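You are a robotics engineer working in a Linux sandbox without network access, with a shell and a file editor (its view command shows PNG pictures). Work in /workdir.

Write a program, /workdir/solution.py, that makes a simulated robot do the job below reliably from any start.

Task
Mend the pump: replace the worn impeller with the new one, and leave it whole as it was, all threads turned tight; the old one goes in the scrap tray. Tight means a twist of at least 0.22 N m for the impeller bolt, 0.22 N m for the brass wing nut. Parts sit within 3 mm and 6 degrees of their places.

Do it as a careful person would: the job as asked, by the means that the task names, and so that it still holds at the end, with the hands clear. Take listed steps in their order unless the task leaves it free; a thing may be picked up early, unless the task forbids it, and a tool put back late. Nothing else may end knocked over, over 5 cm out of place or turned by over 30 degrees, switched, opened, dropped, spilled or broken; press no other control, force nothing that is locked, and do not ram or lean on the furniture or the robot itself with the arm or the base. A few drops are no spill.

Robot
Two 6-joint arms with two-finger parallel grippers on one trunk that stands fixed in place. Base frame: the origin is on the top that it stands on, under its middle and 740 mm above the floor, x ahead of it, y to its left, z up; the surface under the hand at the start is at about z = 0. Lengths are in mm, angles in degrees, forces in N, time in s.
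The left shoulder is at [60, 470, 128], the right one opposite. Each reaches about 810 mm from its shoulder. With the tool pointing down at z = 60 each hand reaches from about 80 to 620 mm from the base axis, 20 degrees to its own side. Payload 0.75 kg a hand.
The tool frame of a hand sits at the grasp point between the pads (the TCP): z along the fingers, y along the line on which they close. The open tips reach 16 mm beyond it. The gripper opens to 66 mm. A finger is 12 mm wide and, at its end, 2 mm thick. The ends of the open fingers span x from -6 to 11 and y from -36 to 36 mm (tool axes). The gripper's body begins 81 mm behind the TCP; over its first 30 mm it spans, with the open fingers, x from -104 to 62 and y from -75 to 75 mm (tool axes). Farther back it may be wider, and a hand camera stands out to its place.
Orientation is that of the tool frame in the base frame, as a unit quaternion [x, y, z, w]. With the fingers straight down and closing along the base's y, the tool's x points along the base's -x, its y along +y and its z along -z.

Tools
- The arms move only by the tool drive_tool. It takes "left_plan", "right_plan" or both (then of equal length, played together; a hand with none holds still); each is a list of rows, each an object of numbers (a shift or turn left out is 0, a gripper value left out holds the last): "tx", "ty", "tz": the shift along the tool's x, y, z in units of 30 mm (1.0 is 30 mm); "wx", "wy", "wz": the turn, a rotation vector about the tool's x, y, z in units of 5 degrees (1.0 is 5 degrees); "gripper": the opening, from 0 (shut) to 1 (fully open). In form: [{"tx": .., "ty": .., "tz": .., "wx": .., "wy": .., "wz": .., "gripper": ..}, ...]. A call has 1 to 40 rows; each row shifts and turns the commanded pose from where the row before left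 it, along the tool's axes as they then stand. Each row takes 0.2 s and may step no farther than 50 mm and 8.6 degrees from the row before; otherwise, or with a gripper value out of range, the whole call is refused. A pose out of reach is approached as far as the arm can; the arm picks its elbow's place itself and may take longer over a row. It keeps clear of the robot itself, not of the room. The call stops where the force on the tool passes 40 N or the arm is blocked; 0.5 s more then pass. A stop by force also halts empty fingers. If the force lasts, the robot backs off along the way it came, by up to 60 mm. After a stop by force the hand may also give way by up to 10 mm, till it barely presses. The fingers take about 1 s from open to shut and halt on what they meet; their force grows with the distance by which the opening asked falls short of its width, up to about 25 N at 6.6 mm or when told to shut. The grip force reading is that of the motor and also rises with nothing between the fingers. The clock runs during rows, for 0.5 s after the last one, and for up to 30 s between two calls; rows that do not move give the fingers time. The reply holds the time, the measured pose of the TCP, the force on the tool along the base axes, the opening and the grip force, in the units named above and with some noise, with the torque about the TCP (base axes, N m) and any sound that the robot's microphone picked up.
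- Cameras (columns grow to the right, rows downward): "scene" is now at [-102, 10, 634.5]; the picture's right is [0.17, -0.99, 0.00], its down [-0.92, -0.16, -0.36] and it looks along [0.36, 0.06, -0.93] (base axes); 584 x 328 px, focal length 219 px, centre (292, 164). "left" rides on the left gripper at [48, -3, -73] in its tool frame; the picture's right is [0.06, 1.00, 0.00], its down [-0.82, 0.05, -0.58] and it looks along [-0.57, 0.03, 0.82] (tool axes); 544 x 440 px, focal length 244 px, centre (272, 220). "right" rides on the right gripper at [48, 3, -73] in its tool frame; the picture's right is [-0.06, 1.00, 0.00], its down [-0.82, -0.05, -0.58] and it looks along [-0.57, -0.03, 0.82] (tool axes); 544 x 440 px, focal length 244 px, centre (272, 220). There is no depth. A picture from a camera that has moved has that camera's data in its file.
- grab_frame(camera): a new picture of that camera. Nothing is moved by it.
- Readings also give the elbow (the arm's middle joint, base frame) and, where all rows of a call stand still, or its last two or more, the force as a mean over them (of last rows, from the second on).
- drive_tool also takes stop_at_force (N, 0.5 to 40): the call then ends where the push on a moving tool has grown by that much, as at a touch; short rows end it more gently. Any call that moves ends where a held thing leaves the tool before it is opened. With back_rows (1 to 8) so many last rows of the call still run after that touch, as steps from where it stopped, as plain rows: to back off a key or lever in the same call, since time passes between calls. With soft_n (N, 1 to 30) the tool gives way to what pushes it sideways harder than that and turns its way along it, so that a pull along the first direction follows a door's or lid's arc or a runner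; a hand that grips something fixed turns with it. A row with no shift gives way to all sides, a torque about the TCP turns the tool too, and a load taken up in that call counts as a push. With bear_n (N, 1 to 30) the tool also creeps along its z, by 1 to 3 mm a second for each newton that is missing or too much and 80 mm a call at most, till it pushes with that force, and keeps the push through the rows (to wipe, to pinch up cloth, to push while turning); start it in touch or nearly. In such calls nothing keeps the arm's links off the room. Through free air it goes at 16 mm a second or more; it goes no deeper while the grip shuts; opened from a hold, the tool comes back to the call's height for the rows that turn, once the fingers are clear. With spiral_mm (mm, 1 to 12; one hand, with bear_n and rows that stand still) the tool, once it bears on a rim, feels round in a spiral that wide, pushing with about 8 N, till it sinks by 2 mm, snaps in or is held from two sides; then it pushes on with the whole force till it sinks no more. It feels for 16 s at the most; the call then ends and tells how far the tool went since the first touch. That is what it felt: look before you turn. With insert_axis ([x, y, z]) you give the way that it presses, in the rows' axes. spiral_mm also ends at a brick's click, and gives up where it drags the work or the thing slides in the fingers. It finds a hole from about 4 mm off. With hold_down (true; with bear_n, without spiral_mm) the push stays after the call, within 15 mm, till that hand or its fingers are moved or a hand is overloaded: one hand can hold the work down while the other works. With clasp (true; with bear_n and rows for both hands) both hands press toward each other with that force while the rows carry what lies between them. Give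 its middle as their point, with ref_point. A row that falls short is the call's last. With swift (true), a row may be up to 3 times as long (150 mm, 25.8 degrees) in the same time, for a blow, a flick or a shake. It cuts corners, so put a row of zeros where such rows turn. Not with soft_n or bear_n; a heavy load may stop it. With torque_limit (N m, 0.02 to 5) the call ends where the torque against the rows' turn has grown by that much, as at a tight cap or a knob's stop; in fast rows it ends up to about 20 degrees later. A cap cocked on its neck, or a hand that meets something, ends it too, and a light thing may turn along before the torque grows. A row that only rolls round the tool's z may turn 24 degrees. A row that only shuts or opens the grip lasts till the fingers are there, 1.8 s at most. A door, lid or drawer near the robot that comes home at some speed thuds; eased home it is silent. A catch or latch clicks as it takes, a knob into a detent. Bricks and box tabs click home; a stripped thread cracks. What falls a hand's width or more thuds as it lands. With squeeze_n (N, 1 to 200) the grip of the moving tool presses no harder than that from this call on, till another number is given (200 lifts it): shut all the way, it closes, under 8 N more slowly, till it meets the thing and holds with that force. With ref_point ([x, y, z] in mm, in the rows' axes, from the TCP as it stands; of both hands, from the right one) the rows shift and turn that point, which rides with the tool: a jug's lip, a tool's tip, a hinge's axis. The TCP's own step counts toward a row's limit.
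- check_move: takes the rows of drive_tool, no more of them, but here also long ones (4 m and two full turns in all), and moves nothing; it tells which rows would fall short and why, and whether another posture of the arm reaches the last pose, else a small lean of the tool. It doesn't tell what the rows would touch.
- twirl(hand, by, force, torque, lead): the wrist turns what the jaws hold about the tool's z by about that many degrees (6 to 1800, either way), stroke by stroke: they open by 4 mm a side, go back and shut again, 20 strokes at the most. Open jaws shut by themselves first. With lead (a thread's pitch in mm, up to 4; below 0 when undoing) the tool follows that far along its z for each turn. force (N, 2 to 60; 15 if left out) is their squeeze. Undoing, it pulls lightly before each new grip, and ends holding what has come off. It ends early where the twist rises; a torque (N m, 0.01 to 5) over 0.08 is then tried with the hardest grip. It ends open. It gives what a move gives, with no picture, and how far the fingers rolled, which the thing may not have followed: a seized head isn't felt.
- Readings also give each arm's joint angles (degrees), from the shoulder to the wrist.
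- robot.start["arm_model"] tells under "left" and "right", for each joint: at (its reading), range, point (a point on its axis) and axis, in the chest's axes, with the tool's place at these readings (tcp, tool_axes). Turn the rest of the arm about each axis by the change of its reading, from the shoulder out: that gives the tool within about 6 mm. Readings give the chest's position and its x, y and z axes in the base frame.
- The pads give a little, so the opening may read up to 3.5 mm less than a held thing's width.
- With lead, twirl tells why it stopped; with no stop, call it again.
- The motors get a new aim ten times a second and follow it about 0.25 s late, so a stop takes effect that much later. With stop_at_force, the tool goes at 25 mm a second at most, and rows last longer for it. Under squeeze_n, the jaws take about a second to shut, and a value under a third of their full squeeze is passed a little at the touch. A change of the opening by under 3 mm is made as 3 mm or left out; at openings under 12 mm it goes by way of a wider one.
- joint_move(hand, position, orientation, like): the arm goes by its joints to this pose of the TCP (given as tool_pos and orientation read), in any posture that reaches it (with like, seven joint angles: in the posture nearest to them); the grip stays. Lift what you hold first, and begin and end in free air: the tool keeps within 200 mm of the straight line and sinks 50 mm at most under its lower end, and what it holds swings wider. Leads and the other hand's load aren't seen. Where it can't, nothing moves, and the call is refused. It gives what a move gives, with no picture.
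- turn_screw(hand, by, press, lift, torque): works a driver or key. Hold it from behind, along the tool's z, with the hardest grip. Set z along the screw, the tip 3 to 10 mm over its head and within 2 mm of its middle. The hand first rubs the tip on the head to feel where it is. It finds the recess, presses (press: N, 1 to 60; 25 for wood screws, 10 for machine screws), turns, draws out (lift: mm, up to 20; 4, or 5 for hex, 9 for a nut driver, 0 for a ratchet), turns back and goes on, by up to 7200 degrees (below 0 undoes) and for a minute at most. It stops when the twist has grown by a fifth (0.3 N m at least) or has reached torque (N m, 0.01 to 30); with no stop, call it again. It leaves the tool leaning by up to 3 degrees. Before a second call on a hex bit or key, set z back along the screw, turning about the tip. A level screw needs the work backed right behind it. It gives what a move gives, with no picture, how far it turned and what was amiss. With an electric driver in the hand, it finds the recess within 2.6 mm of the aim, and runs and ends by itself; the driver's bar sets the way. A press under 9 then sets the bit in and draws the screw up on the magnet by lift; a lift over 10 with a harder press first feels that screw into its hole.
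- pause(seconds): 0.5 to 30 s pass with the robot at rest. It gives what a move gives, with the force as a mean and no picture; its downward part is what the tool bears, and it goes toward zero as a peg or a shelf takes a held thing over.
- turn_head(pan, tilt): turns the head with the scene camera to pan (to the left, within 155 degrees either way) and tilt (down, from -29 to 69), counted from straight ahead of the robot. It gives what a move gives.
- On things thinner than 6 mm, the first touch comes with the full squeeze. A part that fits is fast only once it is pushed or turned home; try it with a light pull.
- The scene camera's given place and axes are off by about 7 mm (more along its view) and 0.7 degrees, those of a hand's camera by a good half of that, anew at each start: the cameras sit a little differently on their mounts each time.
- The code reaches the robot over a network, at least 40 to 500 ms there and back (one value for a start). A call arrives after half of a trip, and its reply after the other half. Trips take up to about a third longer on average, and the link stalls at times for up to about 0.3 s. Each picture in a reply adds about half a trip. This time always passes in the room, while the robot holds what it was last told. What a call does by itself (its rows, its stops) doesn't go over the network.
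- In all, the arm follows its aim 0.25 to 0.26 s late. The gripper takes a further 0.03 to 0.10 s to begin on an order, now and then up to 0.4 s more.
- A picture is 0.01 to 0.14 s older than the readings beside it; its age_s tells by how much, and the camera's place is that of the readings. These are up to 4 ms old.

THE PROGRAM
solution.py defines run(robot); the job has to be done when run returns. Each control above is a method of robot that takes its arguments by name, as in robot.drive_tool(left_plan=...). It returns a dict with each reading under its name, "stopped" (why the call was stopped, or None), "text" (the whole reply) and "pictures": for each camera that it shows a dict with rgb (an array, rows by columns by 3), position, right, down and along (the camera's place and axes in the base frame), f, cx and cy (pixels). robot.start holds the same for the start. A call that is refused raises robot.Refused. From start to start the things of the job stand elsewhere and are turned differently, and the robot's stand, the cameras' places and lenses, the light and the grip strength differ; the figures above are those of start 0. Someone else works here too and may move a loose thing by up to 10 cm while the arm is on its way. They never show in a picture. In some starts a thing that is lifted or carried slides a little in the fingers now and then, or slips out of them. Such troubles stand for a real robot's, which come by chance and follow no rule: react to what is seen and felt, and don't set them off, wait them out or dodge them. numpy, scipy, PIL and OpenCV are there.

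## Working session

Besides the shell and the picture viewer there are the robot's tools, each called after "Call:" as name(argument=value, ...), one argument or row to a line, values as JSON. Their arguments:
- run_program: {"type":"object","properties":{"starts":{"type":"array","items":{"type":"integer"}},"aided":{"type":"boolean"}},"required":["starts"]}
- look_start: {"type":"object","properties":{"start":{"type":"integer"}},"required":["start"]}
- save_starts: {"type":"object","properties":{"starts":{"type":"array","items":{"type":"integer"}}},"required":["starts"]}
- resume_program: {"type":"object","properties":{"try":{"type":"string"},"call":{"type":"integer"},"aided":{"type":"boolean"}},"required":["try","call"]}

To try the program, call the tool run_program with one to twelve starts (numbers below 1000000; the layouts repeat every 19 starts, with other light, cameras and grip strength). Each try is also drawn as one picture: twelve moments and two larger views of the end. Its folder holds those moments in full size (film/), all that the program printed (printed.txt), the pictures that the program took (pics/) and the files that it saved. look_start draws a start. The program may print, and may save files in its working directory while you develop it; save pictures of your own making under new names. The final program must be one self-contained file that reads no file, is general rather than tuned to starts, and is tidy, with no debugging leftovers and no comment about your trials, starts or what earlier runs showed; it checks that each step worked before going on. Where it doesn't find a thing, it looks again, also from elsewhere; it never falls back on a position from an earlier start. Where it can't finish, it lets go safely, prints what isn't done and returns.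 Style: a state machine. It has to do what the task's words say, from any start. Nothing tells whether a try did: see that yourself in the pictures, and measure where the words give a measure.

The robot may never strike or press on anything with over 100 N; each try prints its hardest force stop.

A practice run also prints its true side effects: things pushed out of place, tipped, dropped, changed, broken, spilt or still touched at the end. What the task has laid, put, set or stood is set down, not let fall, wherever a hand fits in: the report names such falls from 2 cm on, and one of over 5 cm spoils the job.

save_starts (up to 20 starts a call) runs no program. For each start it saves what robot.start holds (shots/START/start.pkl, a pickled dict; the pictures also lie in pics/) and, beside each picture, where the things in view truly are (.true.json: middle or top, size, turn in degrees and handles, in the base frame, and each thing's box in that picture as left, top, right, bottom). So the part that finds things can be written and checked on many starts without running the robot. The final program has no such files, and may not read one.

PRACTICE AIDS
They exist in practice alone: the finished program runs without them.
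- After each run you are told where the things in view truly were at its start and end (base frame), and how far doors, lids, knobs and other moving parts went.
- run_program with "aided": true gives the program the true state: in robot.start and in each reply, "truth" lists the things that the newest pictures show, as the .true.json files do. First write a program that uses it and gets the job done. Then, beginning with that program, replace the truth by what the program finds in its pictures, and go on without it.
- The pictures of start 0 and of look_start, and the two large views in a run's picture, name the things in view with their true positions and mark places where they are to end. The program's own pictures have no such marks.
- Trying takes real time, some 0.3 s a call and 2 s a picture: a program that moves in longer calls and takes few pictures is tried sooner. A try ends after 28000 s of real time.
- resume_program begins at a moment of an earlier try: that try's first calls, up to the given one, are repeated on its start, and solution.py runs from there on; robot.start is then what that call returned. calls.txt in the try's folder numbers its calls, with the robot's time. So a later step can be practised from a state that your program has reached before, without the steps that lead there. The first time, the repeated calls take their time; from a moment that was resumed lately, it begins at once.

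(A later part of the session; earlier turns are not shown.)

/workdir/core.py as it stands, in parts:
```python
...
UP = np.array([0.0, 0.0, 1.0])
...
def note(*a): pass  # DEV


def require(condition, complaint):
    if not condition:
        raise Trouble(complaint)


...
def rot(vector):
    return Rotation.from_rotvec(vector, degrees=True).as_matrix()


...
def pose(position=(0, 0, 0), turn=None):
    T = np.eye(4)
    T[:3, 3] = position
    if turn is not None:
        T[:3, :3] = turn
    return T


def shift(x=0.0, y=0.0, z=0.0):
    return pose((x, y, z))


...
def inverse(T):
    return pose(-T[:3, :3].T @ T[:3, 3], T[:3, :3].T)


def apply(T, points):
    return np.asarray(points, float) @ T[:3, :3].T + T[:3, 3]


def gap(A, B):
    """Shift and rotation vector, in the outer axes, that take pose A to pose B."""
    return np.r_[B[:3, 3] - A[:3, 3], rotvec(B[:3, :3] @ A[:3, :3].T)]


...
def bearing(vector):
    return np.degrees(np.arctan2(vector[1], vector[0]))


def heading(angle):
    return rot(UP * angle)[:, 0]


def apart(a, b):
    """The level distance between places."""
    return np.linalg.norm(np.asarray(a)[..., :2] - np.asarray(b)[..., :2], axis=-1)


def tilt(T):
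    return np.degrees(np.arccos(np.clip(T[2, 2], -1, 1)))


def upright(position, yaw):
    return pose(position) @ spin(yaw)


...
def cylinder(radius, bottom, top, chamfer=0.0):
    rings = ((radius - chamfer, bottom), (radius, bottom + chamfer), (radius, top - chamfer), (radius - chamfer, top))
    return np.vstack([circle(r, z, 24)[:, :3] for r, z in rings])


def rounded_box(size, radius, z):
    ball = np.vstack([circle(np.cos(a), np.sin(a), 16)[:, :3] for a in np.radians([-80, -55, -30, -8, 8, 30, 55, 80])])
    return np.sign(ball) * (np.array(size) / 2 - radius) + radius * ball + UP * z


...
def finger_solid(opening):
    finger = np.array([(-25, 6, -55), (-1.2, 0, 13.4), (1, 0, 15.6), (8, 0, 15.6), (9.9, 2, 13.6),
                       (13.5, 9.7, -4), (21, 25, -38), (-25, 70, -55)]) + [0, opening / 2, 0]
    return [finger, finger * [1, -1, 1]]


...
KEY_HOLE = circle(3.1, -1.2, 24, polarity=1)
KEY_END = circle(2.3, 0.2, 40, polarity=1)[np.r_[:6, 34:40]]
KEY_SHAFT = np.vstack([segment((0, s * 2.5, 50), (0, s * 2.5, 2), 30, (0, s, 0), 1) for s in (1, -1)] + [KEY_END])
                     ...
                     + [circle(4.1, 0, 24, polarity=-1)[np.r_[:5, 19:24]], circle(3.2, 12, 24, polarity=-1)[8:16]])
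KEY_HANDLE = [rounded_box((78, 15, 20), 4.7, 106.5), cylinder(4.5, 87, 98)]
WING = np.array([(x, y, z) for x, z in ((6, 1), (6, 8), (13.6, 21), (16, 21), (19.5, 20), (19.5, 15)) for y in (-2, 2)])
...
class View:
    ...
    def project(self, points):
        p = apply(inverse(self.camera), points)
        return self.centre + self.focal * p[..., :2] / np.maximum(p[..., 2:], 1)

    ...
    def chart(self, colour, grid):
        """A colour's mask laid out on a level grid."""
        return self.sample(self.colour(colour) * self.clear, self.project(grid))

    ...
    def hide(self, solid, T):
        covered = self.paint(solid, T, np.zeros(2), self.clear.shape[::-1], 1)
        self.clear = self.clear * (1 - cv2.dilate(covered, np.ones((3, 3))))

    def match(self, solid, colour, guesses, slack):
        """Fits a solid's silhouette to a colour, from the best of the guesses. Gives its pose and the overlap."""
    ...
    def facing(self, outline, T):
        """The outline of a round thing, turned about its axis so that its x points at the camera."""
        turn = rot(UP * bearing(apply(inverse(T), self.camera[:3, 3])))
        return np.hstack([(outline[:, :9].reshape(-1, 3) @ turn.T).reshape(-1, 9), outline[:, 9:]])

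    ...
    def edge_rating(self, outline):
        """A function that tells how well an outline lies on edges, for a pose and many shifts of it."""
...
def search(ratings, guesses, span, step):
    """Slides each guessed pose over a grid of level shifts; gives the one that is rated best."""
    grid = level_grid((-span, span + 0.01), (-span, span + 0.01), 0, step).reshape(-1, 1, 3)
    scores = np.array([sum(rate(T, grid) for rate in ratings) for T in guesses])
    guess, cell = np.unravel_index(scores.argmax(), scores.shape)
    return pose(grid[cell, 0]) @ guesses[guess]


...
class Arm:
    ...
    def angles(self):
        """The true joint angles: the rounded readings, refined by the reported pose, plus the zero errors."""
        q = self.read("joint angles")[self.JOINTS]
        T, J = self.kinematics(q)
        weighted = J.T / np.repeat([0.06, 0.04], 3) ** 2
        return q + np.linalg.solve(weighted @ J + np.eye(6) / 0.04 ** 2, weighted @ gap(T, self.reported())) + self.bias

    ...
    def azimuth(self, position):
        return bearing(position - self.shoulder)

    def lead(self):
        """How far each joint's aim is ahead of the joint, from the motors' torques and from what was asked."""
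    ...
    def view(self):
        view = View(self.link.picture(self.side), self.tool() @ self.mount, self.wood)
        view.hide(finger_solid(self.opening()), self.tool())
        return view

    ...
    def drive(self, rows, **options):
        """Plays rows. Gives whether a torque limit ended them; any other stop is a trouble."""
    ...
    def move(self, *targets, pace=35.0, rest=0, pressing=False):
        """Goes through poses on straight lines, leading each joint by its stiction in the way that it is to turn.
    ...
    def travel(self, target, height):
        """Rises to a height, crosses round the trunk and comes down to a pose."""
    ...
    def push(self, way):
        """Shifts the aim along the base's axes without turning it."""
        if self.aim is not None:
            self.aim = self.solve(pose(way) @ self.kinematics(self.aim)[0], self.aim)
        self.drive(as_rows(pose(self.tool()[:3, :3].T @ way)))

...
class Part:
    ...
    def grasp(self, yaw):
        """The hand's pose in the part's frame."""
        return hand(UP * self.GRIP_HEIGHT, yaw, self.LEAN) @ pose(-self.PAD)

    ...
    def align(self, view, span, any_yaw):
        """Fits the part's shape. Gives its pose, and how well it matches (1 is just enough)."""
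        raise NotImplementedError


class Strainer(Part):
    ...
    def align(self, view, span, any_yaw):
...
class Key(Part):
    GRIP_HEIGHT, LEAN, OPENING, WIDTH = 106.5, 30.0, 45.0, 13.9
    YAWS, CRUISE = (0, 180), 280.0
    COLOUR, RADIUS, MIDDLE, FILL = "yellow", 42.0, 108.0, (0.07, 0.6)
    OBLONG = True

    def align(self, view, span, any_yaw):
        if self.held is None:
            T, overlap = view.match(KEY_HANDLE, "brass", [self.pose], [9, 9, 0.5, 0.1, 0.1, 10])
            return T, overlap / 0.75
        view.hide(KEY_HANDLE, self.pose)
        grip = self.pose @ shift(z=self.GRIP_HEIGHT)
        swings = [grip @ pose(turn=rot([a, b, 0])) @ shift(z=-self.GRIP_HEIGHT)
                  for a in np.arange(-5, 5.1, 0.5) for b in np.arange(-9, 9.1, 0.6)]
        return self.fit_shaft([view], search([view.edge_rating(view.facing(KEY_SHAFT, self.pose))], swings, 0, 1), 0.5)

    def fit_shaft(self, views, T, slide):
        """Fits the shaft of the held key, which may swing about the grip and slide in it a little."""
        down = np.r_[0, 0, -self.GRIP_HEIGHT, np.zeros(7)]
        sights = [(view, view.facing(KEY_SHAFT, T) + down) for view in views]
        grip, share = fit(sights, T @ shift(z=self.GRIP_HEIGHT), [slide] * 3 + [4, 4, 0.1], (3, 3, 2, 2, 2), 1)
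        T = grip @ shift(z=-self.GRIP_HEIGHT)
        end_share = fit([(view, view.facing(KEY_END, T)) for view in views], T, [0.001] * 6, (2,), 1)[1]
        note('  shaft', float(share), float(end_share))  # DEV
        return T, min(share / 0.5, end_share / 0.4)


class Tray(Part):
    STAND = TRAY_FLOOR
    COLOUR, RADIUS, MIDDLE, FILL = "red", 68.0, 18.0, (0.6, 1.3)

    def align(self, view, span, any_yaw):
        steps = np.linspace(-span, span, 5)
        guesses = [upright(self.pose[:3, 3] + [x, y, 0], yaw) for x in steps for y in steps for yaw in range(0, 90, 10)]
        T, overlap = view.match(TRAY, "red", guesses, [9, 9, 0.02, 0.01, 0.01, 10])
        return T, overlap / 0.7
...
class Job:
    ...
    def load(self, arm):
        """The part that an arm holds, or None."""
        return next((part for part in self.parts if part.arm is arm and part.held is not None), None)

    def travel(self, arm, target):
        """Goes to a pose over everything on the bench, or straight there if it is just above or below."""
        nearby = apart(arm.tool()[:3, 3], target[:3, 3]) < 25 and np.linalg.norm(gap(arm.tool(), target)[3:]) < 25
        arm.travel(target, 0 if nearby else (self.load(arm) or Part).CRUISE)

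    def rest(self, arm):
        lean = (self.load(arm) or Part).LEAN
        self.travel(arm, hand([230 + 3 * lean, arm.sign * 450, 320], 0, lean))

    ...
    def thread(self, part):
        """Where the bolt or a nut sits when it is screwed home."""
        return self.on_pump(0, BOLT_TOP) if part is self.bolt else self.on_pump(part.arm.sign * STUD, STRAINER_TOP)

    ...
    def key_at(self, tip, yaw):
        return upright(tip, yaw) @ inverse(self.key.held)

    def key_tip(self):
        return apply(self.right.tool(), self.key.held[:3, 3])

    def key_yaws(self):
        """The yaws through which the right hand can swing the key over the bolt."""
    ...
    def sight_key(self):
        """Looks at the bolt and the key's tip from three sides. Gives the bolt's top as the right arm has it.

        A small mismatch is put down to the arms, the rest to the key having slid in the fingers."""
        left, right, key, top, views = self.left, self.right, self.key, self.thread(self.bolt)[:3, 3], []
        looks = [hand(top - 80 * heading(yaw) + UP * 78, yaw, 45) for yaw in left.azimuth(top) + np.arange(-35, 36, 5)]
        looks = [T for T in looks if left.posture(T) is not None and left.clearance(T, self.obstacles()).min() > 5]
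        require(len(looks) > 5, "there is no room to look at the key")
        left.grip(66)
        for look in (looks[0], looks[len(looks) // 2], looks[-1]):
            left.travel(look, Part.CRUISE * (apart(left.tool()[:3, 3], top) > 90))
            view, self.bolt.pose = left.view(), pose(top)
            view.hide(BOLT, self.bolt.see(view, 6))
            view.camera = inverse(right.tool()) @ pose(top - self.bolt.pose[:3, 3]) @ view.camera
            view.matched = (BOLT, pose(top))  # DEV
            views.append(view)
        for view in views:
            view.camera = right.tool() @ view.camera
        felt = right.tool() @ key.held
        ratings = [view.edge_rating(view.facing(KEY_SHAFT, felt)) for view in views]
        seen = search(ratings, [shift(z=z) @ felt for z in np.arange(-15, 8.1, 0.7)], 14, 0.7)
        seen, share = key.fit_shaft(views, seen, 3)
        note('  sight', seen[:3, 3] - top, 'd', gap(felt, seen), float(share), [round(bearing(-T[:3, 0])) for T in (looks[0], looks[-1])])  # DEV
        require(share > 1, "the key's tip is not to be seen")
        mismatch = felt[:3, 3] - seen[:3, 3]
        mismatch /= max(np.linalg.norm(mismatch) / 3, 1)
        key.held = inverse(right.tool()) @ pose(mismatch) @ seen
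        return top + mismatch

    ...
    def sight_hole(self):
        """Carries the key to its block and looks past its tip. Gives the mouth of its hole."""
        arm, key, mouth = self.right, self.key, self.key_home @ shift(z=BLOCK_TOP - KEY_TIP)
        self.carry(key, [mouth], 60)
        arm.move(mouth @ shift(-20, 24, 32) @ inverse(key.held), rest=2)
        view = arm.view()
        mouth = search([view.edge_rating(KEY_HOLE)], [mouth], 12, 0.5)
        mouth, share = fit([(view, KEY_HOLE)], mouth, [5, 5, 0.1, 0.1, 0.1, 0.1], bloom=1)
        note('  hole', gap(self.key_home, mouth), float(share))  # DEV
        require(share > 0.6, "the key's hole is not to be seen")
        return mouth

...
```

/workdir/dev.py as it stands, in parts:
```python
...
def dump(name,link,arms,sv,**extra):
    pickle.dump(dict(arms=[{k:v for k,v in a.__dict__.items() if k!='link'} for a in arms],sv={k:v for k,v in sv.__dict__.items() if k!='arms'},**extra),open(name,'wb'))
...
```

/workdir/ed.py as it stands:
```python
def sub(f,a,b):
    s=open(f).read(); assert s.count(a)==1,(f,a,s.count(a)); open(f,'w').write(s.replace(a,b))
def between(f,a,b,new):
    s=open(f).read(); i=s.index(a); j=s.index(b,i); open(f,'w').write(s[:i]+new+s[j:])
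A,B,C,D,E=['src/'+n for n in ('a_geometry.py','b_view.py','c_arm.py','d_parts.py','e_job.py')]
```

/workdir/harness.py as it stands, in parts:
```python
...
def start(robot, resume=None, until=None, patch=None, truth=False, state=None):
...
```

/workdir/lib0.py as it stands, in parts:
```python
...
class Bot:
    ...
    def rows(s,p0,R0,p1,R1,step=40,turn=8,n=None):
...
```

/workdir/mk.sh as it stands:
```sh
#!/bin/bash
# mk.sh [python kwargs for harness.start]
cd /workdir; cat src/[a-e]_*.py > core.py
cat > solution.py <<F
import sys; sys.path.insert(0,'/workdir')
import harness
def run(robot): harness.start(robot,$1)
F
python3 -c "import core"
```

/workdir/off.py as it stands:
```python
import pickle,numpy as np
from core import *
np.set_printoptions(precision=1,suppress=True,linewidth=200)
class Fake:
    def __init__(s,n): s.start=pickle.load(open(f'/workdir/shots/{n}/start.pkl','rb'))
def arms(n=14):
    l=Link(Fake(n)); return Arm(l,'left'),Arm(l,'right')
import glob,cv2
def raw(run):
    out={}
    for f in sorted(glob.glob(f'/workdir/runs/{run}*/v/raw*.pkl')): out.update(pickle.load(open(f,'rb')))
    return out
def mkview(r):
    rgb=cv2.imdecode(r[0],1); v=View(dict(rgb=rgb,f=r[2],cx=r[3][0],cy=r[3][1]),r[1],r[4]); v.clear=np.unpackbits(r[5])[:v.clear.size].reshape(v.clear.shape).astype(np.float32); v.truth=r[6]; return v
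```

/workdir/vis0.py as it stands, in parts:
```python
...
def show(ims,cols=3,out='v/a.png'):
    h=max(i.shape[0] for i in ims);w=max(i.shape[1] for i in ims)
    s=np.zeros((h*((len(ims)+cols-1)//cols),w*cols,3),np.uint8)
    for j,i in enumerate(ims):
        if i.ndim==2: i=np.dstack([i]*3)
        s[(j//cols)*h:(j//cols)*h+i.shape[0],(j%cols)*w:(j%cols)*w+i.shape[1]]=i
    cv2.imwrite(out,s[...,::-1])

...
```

View /workdir/v/a.png

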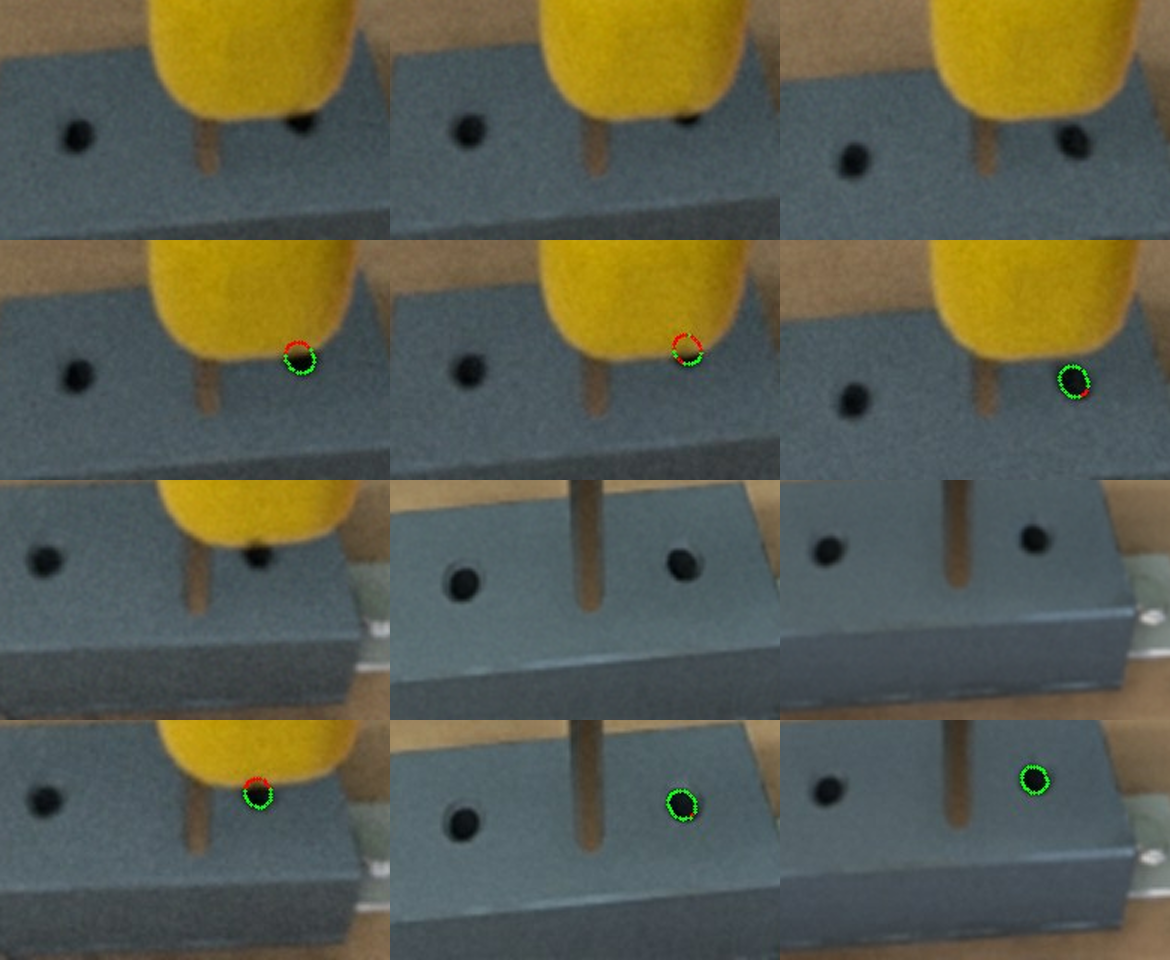

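```bash
cd /workdir && export OMP_NUM_THREADS=1 && cat > t83.py <<'E'
from off import *
data=[]
for d in sorted(glob.glob('runs/05[58]_start*')):
    run=d[5:]; R=raw(run)
    for f in sorted(glob.glob(d+'/cp*')):
        if not any(s in f for s in ('loosen_bolt','tighten_bolt','return_key')): continue
        n=int(f.split('/cp')[1][:4]); job,_=pickle.load(open(f,'rb'))
        ks=[k for k in sorted(R) if k>n]
        if job.key.held is None or not ks: continue
        r=R[ks[0]]; t=[t for t in r[6] or [] if 'key' in t['name']]
        tool=r[1]@inverse(job.right.mount)
        if t and apart(tool[:3,3],job.key_home[:3,3])<30 and abs(tool[2,3]-200)<25: data.append((run[:3]+run[9:]+f[-14:-10],r,tool,job.key.held,t[0]))
pickle.dump(data,open('keyv.pkl','wb')); print(len(data))
E
python3 t83.py; cat > t84.py <<'E'
from off import *
from vis0 import show
import sys
data=pickle.load(open('keyv.pkl','rb')); ims=[]; rows=[]
for nm,r,tool,held,t in data:
    v=mkview(r); v.clear=np.pad(np.ones((434,538),np.float32),3); v.hide(finger_solid(13.9),tool)
    P=tool@held; g=P@shift(z=106.5)
    H=[p-UP*106.5 for p in KEY_HANDLE[:1]]
    T,ov=v.match(H,'brass',[shift(z=z)@g for z in range(-18,7,3)],[3,3,8,2,4,2])
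    d=gap(g,T); rows.append((t['foot_top_z'][0]-P[2,3],d[2],ov,nm,d))
    if ov<0.85 or abs(rows[-1][0]-d[2])>4:
        im=v.rgb.copy(); cv2.polylines(im,[cv2.convexHull(v.project(apply(T,H[0])).astype(np.int32))],True,(0,255,255),1); ims.append(im[::-1,::-1][160:440,170:370])
A=np.array([r[:3] for r in rows]); print('resid mean/sd',np.mean(A[:,1]-A[:,0]).round(1),np.std(A[:,1]-A[:,0]).round(1),'ov',np.percentile(A[:,2],[0,5,50]).round(2).tolist())
for r in sorted(rows,key=lambda r:r[0])[:14]: print(r[3],round(r[0],1),r[4],round(r[2],2))
print(np.percentile(A[:,1],[0,10,25,50,75,90,100]))
if ims: show(ims[:12],6)
E
python3 t84.py
```

```text
100
resid mean/sd 2.2 0.9 ov [0.95, 0.96, 0.96]
05848retu -11.2 [-1.38 -1.71 -6.97 -3.29 -0.58 -0.47] 0.96
05522retu -10.2 [-2.12 -0.38 -7.76  0.49  0.8  -0.73] 0.97
05848retu -10.1 [-1.66 -1.64 -6.73 -2.6  -0.22 -0.71] 0.95
05841retu -8.1 [-2.69 -0.23 -5.12 -1.77 -0.02 -0.48] 0.96
05530retu -7.7 [-1.23 -1.61 -4.83  0.09  0.58 -0.72] 0.95
05524ghte -6.6 [-3.23 -0.02 -4.31 -2.81 -0.99 -0.54] 0.97
05838retu -5.3 [-1.75 -1.23 -4.68 -2.01  0.47 -0.44] 0.97
05527retu -4.7 [-1.4   0.71 -4.07 -3.42  1.43 -0.19] 0.97
05524retu -4.4 [-3.7   0.53 -0.83 -1.63 -0.46  0.39] 0.97
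05530ghte -4.4 [ 0.07 -0.48 -1.03 -1.25  0.47  0.03] 0.96
05839retu -4.1 [-1.09 -0.7  -0.96  1.17  2.07  0.43] 0.96
05839oose -4.0 [-0.24  0.14 -1.25  1.24 -0.81  0.49] 0.96
05524ghte -4.0 [-1.07 -0.11 -0.54 -0.74  0.73  0.14] 0.96
05848ghte -3.9 [-1.11  0.43 -0.6  -3.66  1.99 -0.57] 0.96
[-7.76 -1.27 -0.43 -0.11  0.42  0.76  1.46]
```

```bash
cd /workdir && export OMP_NUM_THREADS=1 && cat > t85.py <<'E'
from off import *
data=[]
for d in sorted(glob.glob('runs/05[58]_start*')):
    run=d[5:]; R=raw(run); job,_=pickle.load(open(sorted(glob.glob(d+'/cp*'))[-1],'rb')); top=job.thread(job.bolt)[:3,3]; cur=[]
    for n in sorted(R):
        r=R[n]; t=[t for t in r[6] or [] if 'key' in t['name']]; b=[t for t in r[6] or [] if 'bolt' in t['name']]
        if t and b and r[3][0]==272 and 125<t[0]['foot_top_z'][0]<170 and apart(t[0]['centre'],top)<15 and r[1][1,3]>top[1]+60 and apart(b[0]['centre'],top)<12:
            tip=np.r_[np.array(t[0]['centre'][:2])-b[0]['centre'][:2]+top[:2],t[0]['foot_top_z'][0]]
            cur.append(r)
            if len(cur)==3: data.append((run[:3]+run[9:]+f':{n}',cur,upright(tip,t[0]['yaw']%180),top)); cur=[]
pickle.dump(data,open('keyl.pkl','wb')); print(len(data))
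E
python3 t85.py; cat > t86.py <<'E'
from off import *
from vis0 import show
data=pickle.load(open('keyl.pkl','rb')); ims=[]; rows=[]; rng=np.random.default_rng(0)
H=[KEY_HANDLE[0]-UP*106.5]
for nm,rs,P,top in data[::2]:
    for col in ('yellow','brass'):
        v=mkview(rs[1]); felt=shift(*rng.normal(0,1.5,2),rng.uniform(0,12))@P; g=felt@shift(z=106.5)
        v.hide(finger_solid(13.9),felt@Key('k',None,None).grasp(0))
        T,ov=v.match(H,col,[shift(z=z)@g for z in range(-18,7,3)],[3,3,8,2,2,3])
        rows.append((T[2,3]-106.5-P[2,3],ov))
    if len(ims)<8 and rng.random()<.25:
        im=v.rgb.copy(); cv2.polylines(im,[cv2.convexHull(v.project(apply(T,H[0])).astype(np.int32))],True,(0,255,255),1); ims.append(im[::-1,::-1][40:340,130:430])
A=np.array(rows)
for k in (0,1): print(np.percentile(A[k::2,0],[0,5,50,95,100]),np.percentile(A[k::2,1],[0,5,50]).round(2).tolist())
show(ims,4)
E
python3 t86.py
```

```text
103
[-8.06 -5.23 -0.92  4.13  6.53] [0.5, 0.63, 0.83]
[-8.05 -7.25 -3.49  1.15  2.19] [0.65, 0.73, 0.87]
```

View /workdir/v/a.png

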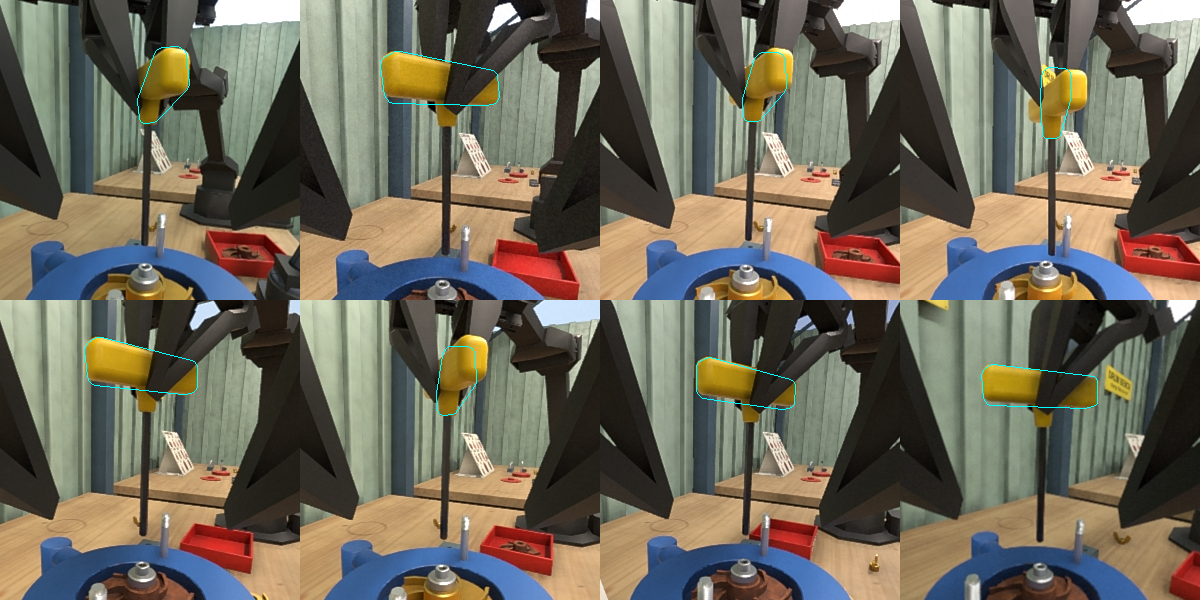

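```bash
cd /workdir && export OMP_NUM_THREADS=1 && cat > t86.py <<'E'
from off import *
data=pickle.load(open('keyl.pkl','rb')); rows=[]; rng=np.random.default_rng(0)
def collar(view,T,col):
    side=heading(bearing(view.camera[:3,3]-T[:3,3])+90); heights=np.arange(62,105,0.5)
    grid=apply(T,heights[:,None]*UP)[:,None]+np.arange(-10,10.1,1)[:,None]*side
    wide=view.chart(col,grid).sum(1)>4
    return heights[np.argmax(wide)] if wide.any() else np.nan
for nm,rs,P,top in data:
    felt=shift(*rng.normal(0,1.5,2),rng.uniform(0,12))@P
    rows.append([collar(mkview(r),felt,col)+felt[2,3]-P[2,3] for col in ('yellow','brass') for r in rs])
A=np.array(rows)
for k in range(6): print(np.nanpercentile(A[:,k],[0,2,10,50,90,98,100]),np.isnan(A[:,k]).sum())
print(np.percentile(np.median(A[:,:3],1),[0,2,10,50,90,98,100]),np.percentile(np.median(A[:,3:],1),[0,2,10,50,90,98,100]))
E
python3 t86.py
```

```text
[82.9 83.2 83.9 85.3 87.4 88.3 89.1] 0
[82.6 82.7 83.4 85.2 86.6 87.2 88.2] 0
[82.3 82.7 83.5 85.3 87.  88.5 90.2] 0
[81.7 81.9 82.6 84.1 86.2 87.2 87.6] 0
[81.6 81.6 82.2 84.1 85.6 86.2 87.2] 0
[81.6 81.8 82.4 84.3 85.9 87.5 88.7] 0
[82.6 83.1 83.9 85.3 86.5 87.2 88.2] [81.6 82.1 82.8 84.2 85.5 86.2 87.2]
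```

```bash
cd /workdir && export OMP_NUM_THREADS=1 && cat > e6.py <<'E'
from ed import *
sub(A,"KEY_HANDLE = [rounded_box((78, 15, 20), 4.7, 106.5), cylinder(4.5, 87, 98)]","KEY_BAR = [rounded_box((78, 15, 20), 4.7, 0)]\nKEY_HANDLE = [KEY_BAR[0] + UP * 106.5, cylinder(4.5, 86, 98)]")
between(D,'''        view.hide(KEY_HANDLE, self.pose)
        grip =''','''    def fit_shaft''','''        grip = self.pose @ shift(z=self.GRIP_HEIGHT)
        bar, overlap = view.match(KEY_BAR, "brass", [shift(z=z) @ grip for z in range(-18, 7, 3)], [3, 3, 8, 2, 4, 2])
        view.hide(KEY_BAR, bar)
        grip = pose(bar[:3, 3], grip[:3, :3])
        swings = [grip @ pose(turn=rot([a, b, 0])) @ shift(z=-self.GRIP_HEIGHT)
                  for a in np.arange(-7, 7.1, 0.5) for b in np.arange(-10, 10.1, 0.6)]
        T = search([view.edge_rating(view.facing(KEY_SHAFT, self.pose))], swings, 0, 1)
        T, share, end_share = self.fit_shaft([view], T, 0.5)
        return T, min(overlap / 0.8, share / 0.35, end_share / 0.4)

    def align_from_aside(self, views):
        """Finds the held key in views from several sides: its height by its yellow collar, its tip by its shaft."""
        felt, heights, collars = self.arm.tool() @ self.held, np.arange(62, 105, 0.5), []
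        for view in views:
            across = np.arange(-10, 11)[:, None] * heading(bearing(view.camera[:3, 3] - felt[:3, 3]) + 90)
            widths = view.chart("yellow", apply(felt, heights[:, None] * UP)[:, None] + across).sum(1)
            collars.append(heights[np.argmax(widths > 4)])
        ratings = [view.edge_rating(view.facing(KEY_SHAFT, felt)) for view in views]
        guesses = [felt @ shift(z=np.median(collars) - self.COLLAR + z) for z in np.arange(-3, 3.1, 0.6)]
        T, share, _ = self.fit_shaft(views, search(ratings, guesses, 14, 0.7), 2)
        require(share > 0.45, "the key's shaft is not to be seen")
        return T

''')
sub(D,'''        return T, min(share / 0.5, end_share / 0.4)
''','''        return T, share, end_share
''')
sub(D,'''which may swing about the grip and slide in it a little."""''','''which may swing and slide in the grip. Also gives the shares that match."""''')
sub(D,'''    YAWS, CRUISE = (0, 180), 280.0
''','''    YAWS, CRUISE = (0, 180), 280.0
    COLLAR = 85.3           # where the yellow begins, above the tip
''')
between(E,'''        felt = right.tool() @ key.held
''','''        mismatch = felt''','''        felt, seen = right.tool() @ key.held, key.align_from_aside(views)
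        note('  sight', seen[:3, 3] - top, 'd', gap(felt, seen))  # DEV
''')
sub(E,'shift(-20, 24, 32)','shift(-14, 37, 32)')
E
python3 e6.py; ./mk.sh ""; cat > t87.py <<'E'
from off import *
import core
data=pickle.load(open('keyl.pkl','rb'))
class Fk:
    def tool(s): return np.eye(4)
base=core.KEY_SHAFT.copy()
for var in (0,1):
    rng=np.random.default_rng(0); rows=[]
    if var: core.KEY_SHAFT[-12:,9]=0
    for nm,rs,P,top in [d for i,d in enumerate(data) if i%3==0 or '05838' in d[0]]:
        K=Key('k',Fk(),None); K.held=shift(*rng.normal(0,1.5,2),rng.uniform(0,12))@P
        try: T=K.align_from_aside([mkview(r) for r in rs]); e=gap(P,T)[:3]
        except Trouble: e=np.full(3,np.nan)
        rows.append(e)
        if '05838' in nm or not abs(e[2]+.3)<1.8: print(nm,e,end=' ')
    A=np.array(rows); print('\n',np.nanmean(A,0),np.nanstd(A,0))
data=pickle.load(open('keyv.pkl','rb')); core.KEY_SHAFT[:]=base; rows=[]
for nm,r,tool,held,t in data[::2]+[d for d in data if '05848' in d[0]]:
    v=mkview(r); v.clear=np.pad(np.ones((434,538),np.float32),3); v.hide(finger_solid(13.9),tool)
    K=Key('k',None,tool@held); K.held=held; T,sh=K.align(v,5,False); rows.append((T[2,3]-t['foot_top_z'][0],sh,tilt(T)-t['tilt']))
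A=np.array(rows); print(np.percentile(A,[0,5,50,95,100],axis=0).T)
E
python3 t87.py
```

```text
05519:394 [-0.5 -1.8  3. ] 05530:389 [-0.5 -1.8  2.3] 05532:391 [-1.5  2.2  1.6] 05535:386 [-1.2 -0.7  1.6] 05838:441 [-1.1 -1.6  1.7] 05838:450 [-0.3 -1.4  1.5] 05838:917 [-0.6  0.7 -0.9] 05838:945 [0.8 0.8 0.2] 05838:959 [-0.9  0.2  1.6] 05841:928 [ 0.  -2.6  2. ] 05848:1041 [-2.5  0.1  1.7] 05851:1125 [ 1.  -3.   3.7] 05853:971 [-0.3 -1.4 -2.3] 05855:382 [-0.8 -1.2  1.6] 
 [-0.5 -0.7  0.8] [0.8 1.2 1.1]
05519:394 [-0.5 -1.8  3. ] 05530:389 [-0.5 -1.8  2.3] 05532:391 [-1.5  2.2  1.6] 05535:386 [-1.2 -0.7  1.6] 05838:441 [-1.1 -1.6  1.7] 05838:450 [-0.3 -1.3  1.6] 05838:917 [-0.6  0.6 -1. ] 05838:945 [0.8 0.8 0.2] 05838:959 [-0.9  0.2  1.6] 05841:928 [ 0.  -2.6  2.1] 05848:1041 [-2.5  0.   1.7] 05851:1125 [ 1.  -2.9  3.7] 05855:382 [-0.8 -1.2  1.6] 
 [-0.5 -0.7  0.9] [0.8 1.2 1. ]
[[-0.5  0.7  2.5  3.8  4.5]
 [ 1.2  1.2  1.2  1.2  1.2]
 [-1.  -0.4  0.4  0.9  1.3]]
```

```bash
cd /workdir && sed -i 's/KEY_END = circle(2.3, 0.2, 40, polarity=1)/KEY_END = circle(2.3, 0.2, 40)/' src/a_geometry.py && ./mk.sh "" && cat > x3.py <<'E'
from core import *
def patch(job,note):
    arm,key=job.right,job.key; key.held=inverse(key.grasp(0))
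    for a in job.arms: job.rest(a)
    for xy in ((194,97),(138,97)):
        job.pump=upright([*xy,142],90); top=job.thread(job.bolt)[:3,3]; yaws=job.key_yaws()[::-1]; note('yaws',yaws[0],yaws[-1])
        for yaw in (yaws[0],yaws[2],yaws[-1]):
            job.travel(arm,job.key_at([260,-136,94],0))
            job.travel(arm,job.key_at(top+UP*44,arm.azimuth(top))); note(job.link.calls,'over',job.key_tip()-top,arm.lead())
            arm.move(job.key_at(top+UP*35,yaw)); note(job.link.calls,'turned',job.key_tip()-top,arm.lead(),arm.angles())
            arm.drive([{}]*5); note(' rest',job.key_tip()-top)
            for k in range(3): arm.push(-UP*1.0); note(' push',job.key_tip()-top)
E
cat > solution.py <<'E'
import sys; sys.path.insert(0,'/workdir')
import harness,x3
def run(robot): harness.start(robot,patch=x3.patch,state='none')
E
```

```text
(no output)
```

Call:
run_program(
  starts=[51],
  aided=true,
)

```text
start 51: the program ran to its end; ended at 23 s after 9 calls; force stops 0; side effects: none; picture: runs/059_start51/film.png
truly, at the start (base frame, mm): new impeller middle [125.0, -81.0, 10.0], turned 170.0 degrees; pump strainer middle [190.0, 100.0, 134.0], turned -90.0 degrees; brass wing nut middle [190.0, 162.0, 154.0], turned -90.0 degrees; brass wing nut middle [190.0, 38.0, 154.0], turned -90.0 degrees; worn impeller middle [190.0, 100.0, 108.0], turned -90.0 degrees; scrap tray top [158.0, -238.0, 4.0], turned 73.0 degrees; leaflet middle [493.0, 228.0, 133.0], turned -88.0 degrees; yellow hex key middle [259.0, -136.0, 62.0], turned 0.0 degrees; scrap tray middle [158.0, -238.0, 15.0], turned -107.0 degrees
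truly, at the end (base frame, mm): new impeller middle [125.0, -81.0, 10.0], turned 170.0 degrees; pump strainer middle [190.0, 100.0, 134.0], turned -90.0 degrees; brass wing nut middle [190.0, 162.0, 154.0], turned -90.0 degrees; brass wing nut middle [190.0, 38.0, 154.0], turned -90.0 degrees; worn impeller middle [190.0, 100.0, 108.0], turned -90.0 degrees; scrap tray top [158.0, -238.0, 4.0], turned 73.0 degrees; yellow hex key middle [259.0, -136.0, 62.0], turned 0.0 degrees; leaflet middle [493.0, 228.0, 133.0], turned -88.0 degrees; scrap tray middle [158.0, -238.0, 15.0], turned -107.0 degrees
Traceback (most recent call last):
  File "/workdir/core.py", line 621, in travel
    self.move(*way[int(here[2, 3] >= height):], target, rest=2)
    ~~~~~~~~~^^^^^^^^^^^^^^^^^^^^^^^^^^^^^^^^^^^^^^^^^^^^^^^^^^
  File "/workdir/core.py", line 592, in move
    path += self.line(path[-1], target, pace)
            ~~~~~~~~~^^^^^^^^^^^^^^^^^^^^^^^^
  File "/workdir/core.py", line 561, in line
    require(end is not None, f"a place is out of the {self.side} arm's reach")
    ~~~~~~~^^^^^^^^^^^^^^^^^^^^^^^^^^^^^^^^^^^^^^^^^^^^^^^^^^^^^^^^^^^^^^^^^^^
  File "/workdir/core.py", line 29, in require
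    raise Trouble(complaint)
core.Trouble: a place is out of the right arm's reach
```

```bash
cd /workdir && d=$(ls -d runs/*_start51 | tail -1); echo $d; sed -E 's/ +/ /g' $d/log.txt | tr '\n' ';' | sed 's/;\([0-9y]\)/\n\1/g' | cut -c1-260; grep -E "reach|short" $d/trace.txt | cut -c1-260 | head -5
```

```text
runs/059_start51
yaws 120.72 48.72
4 over [ 0.06 0.67 41.91] [ 0.08 0.78 -0.34 0.14 -0.21 -0.15]
5 turned [ 0.96 -1.32 35.62] [-0.13 0.7 -0.12 0.18 0.22 -0.19] [ 68.95 45.06 15.19 23.2 99.4 -43.69]; rest [ 1.33 -1.14 35.6 ]; push [ 1.45 -1.05 35.6 ]; push [ 1.65 -1.09 34.01]; push [ 1.54 -0.65 33.13];end call 9 t 22.9;
```

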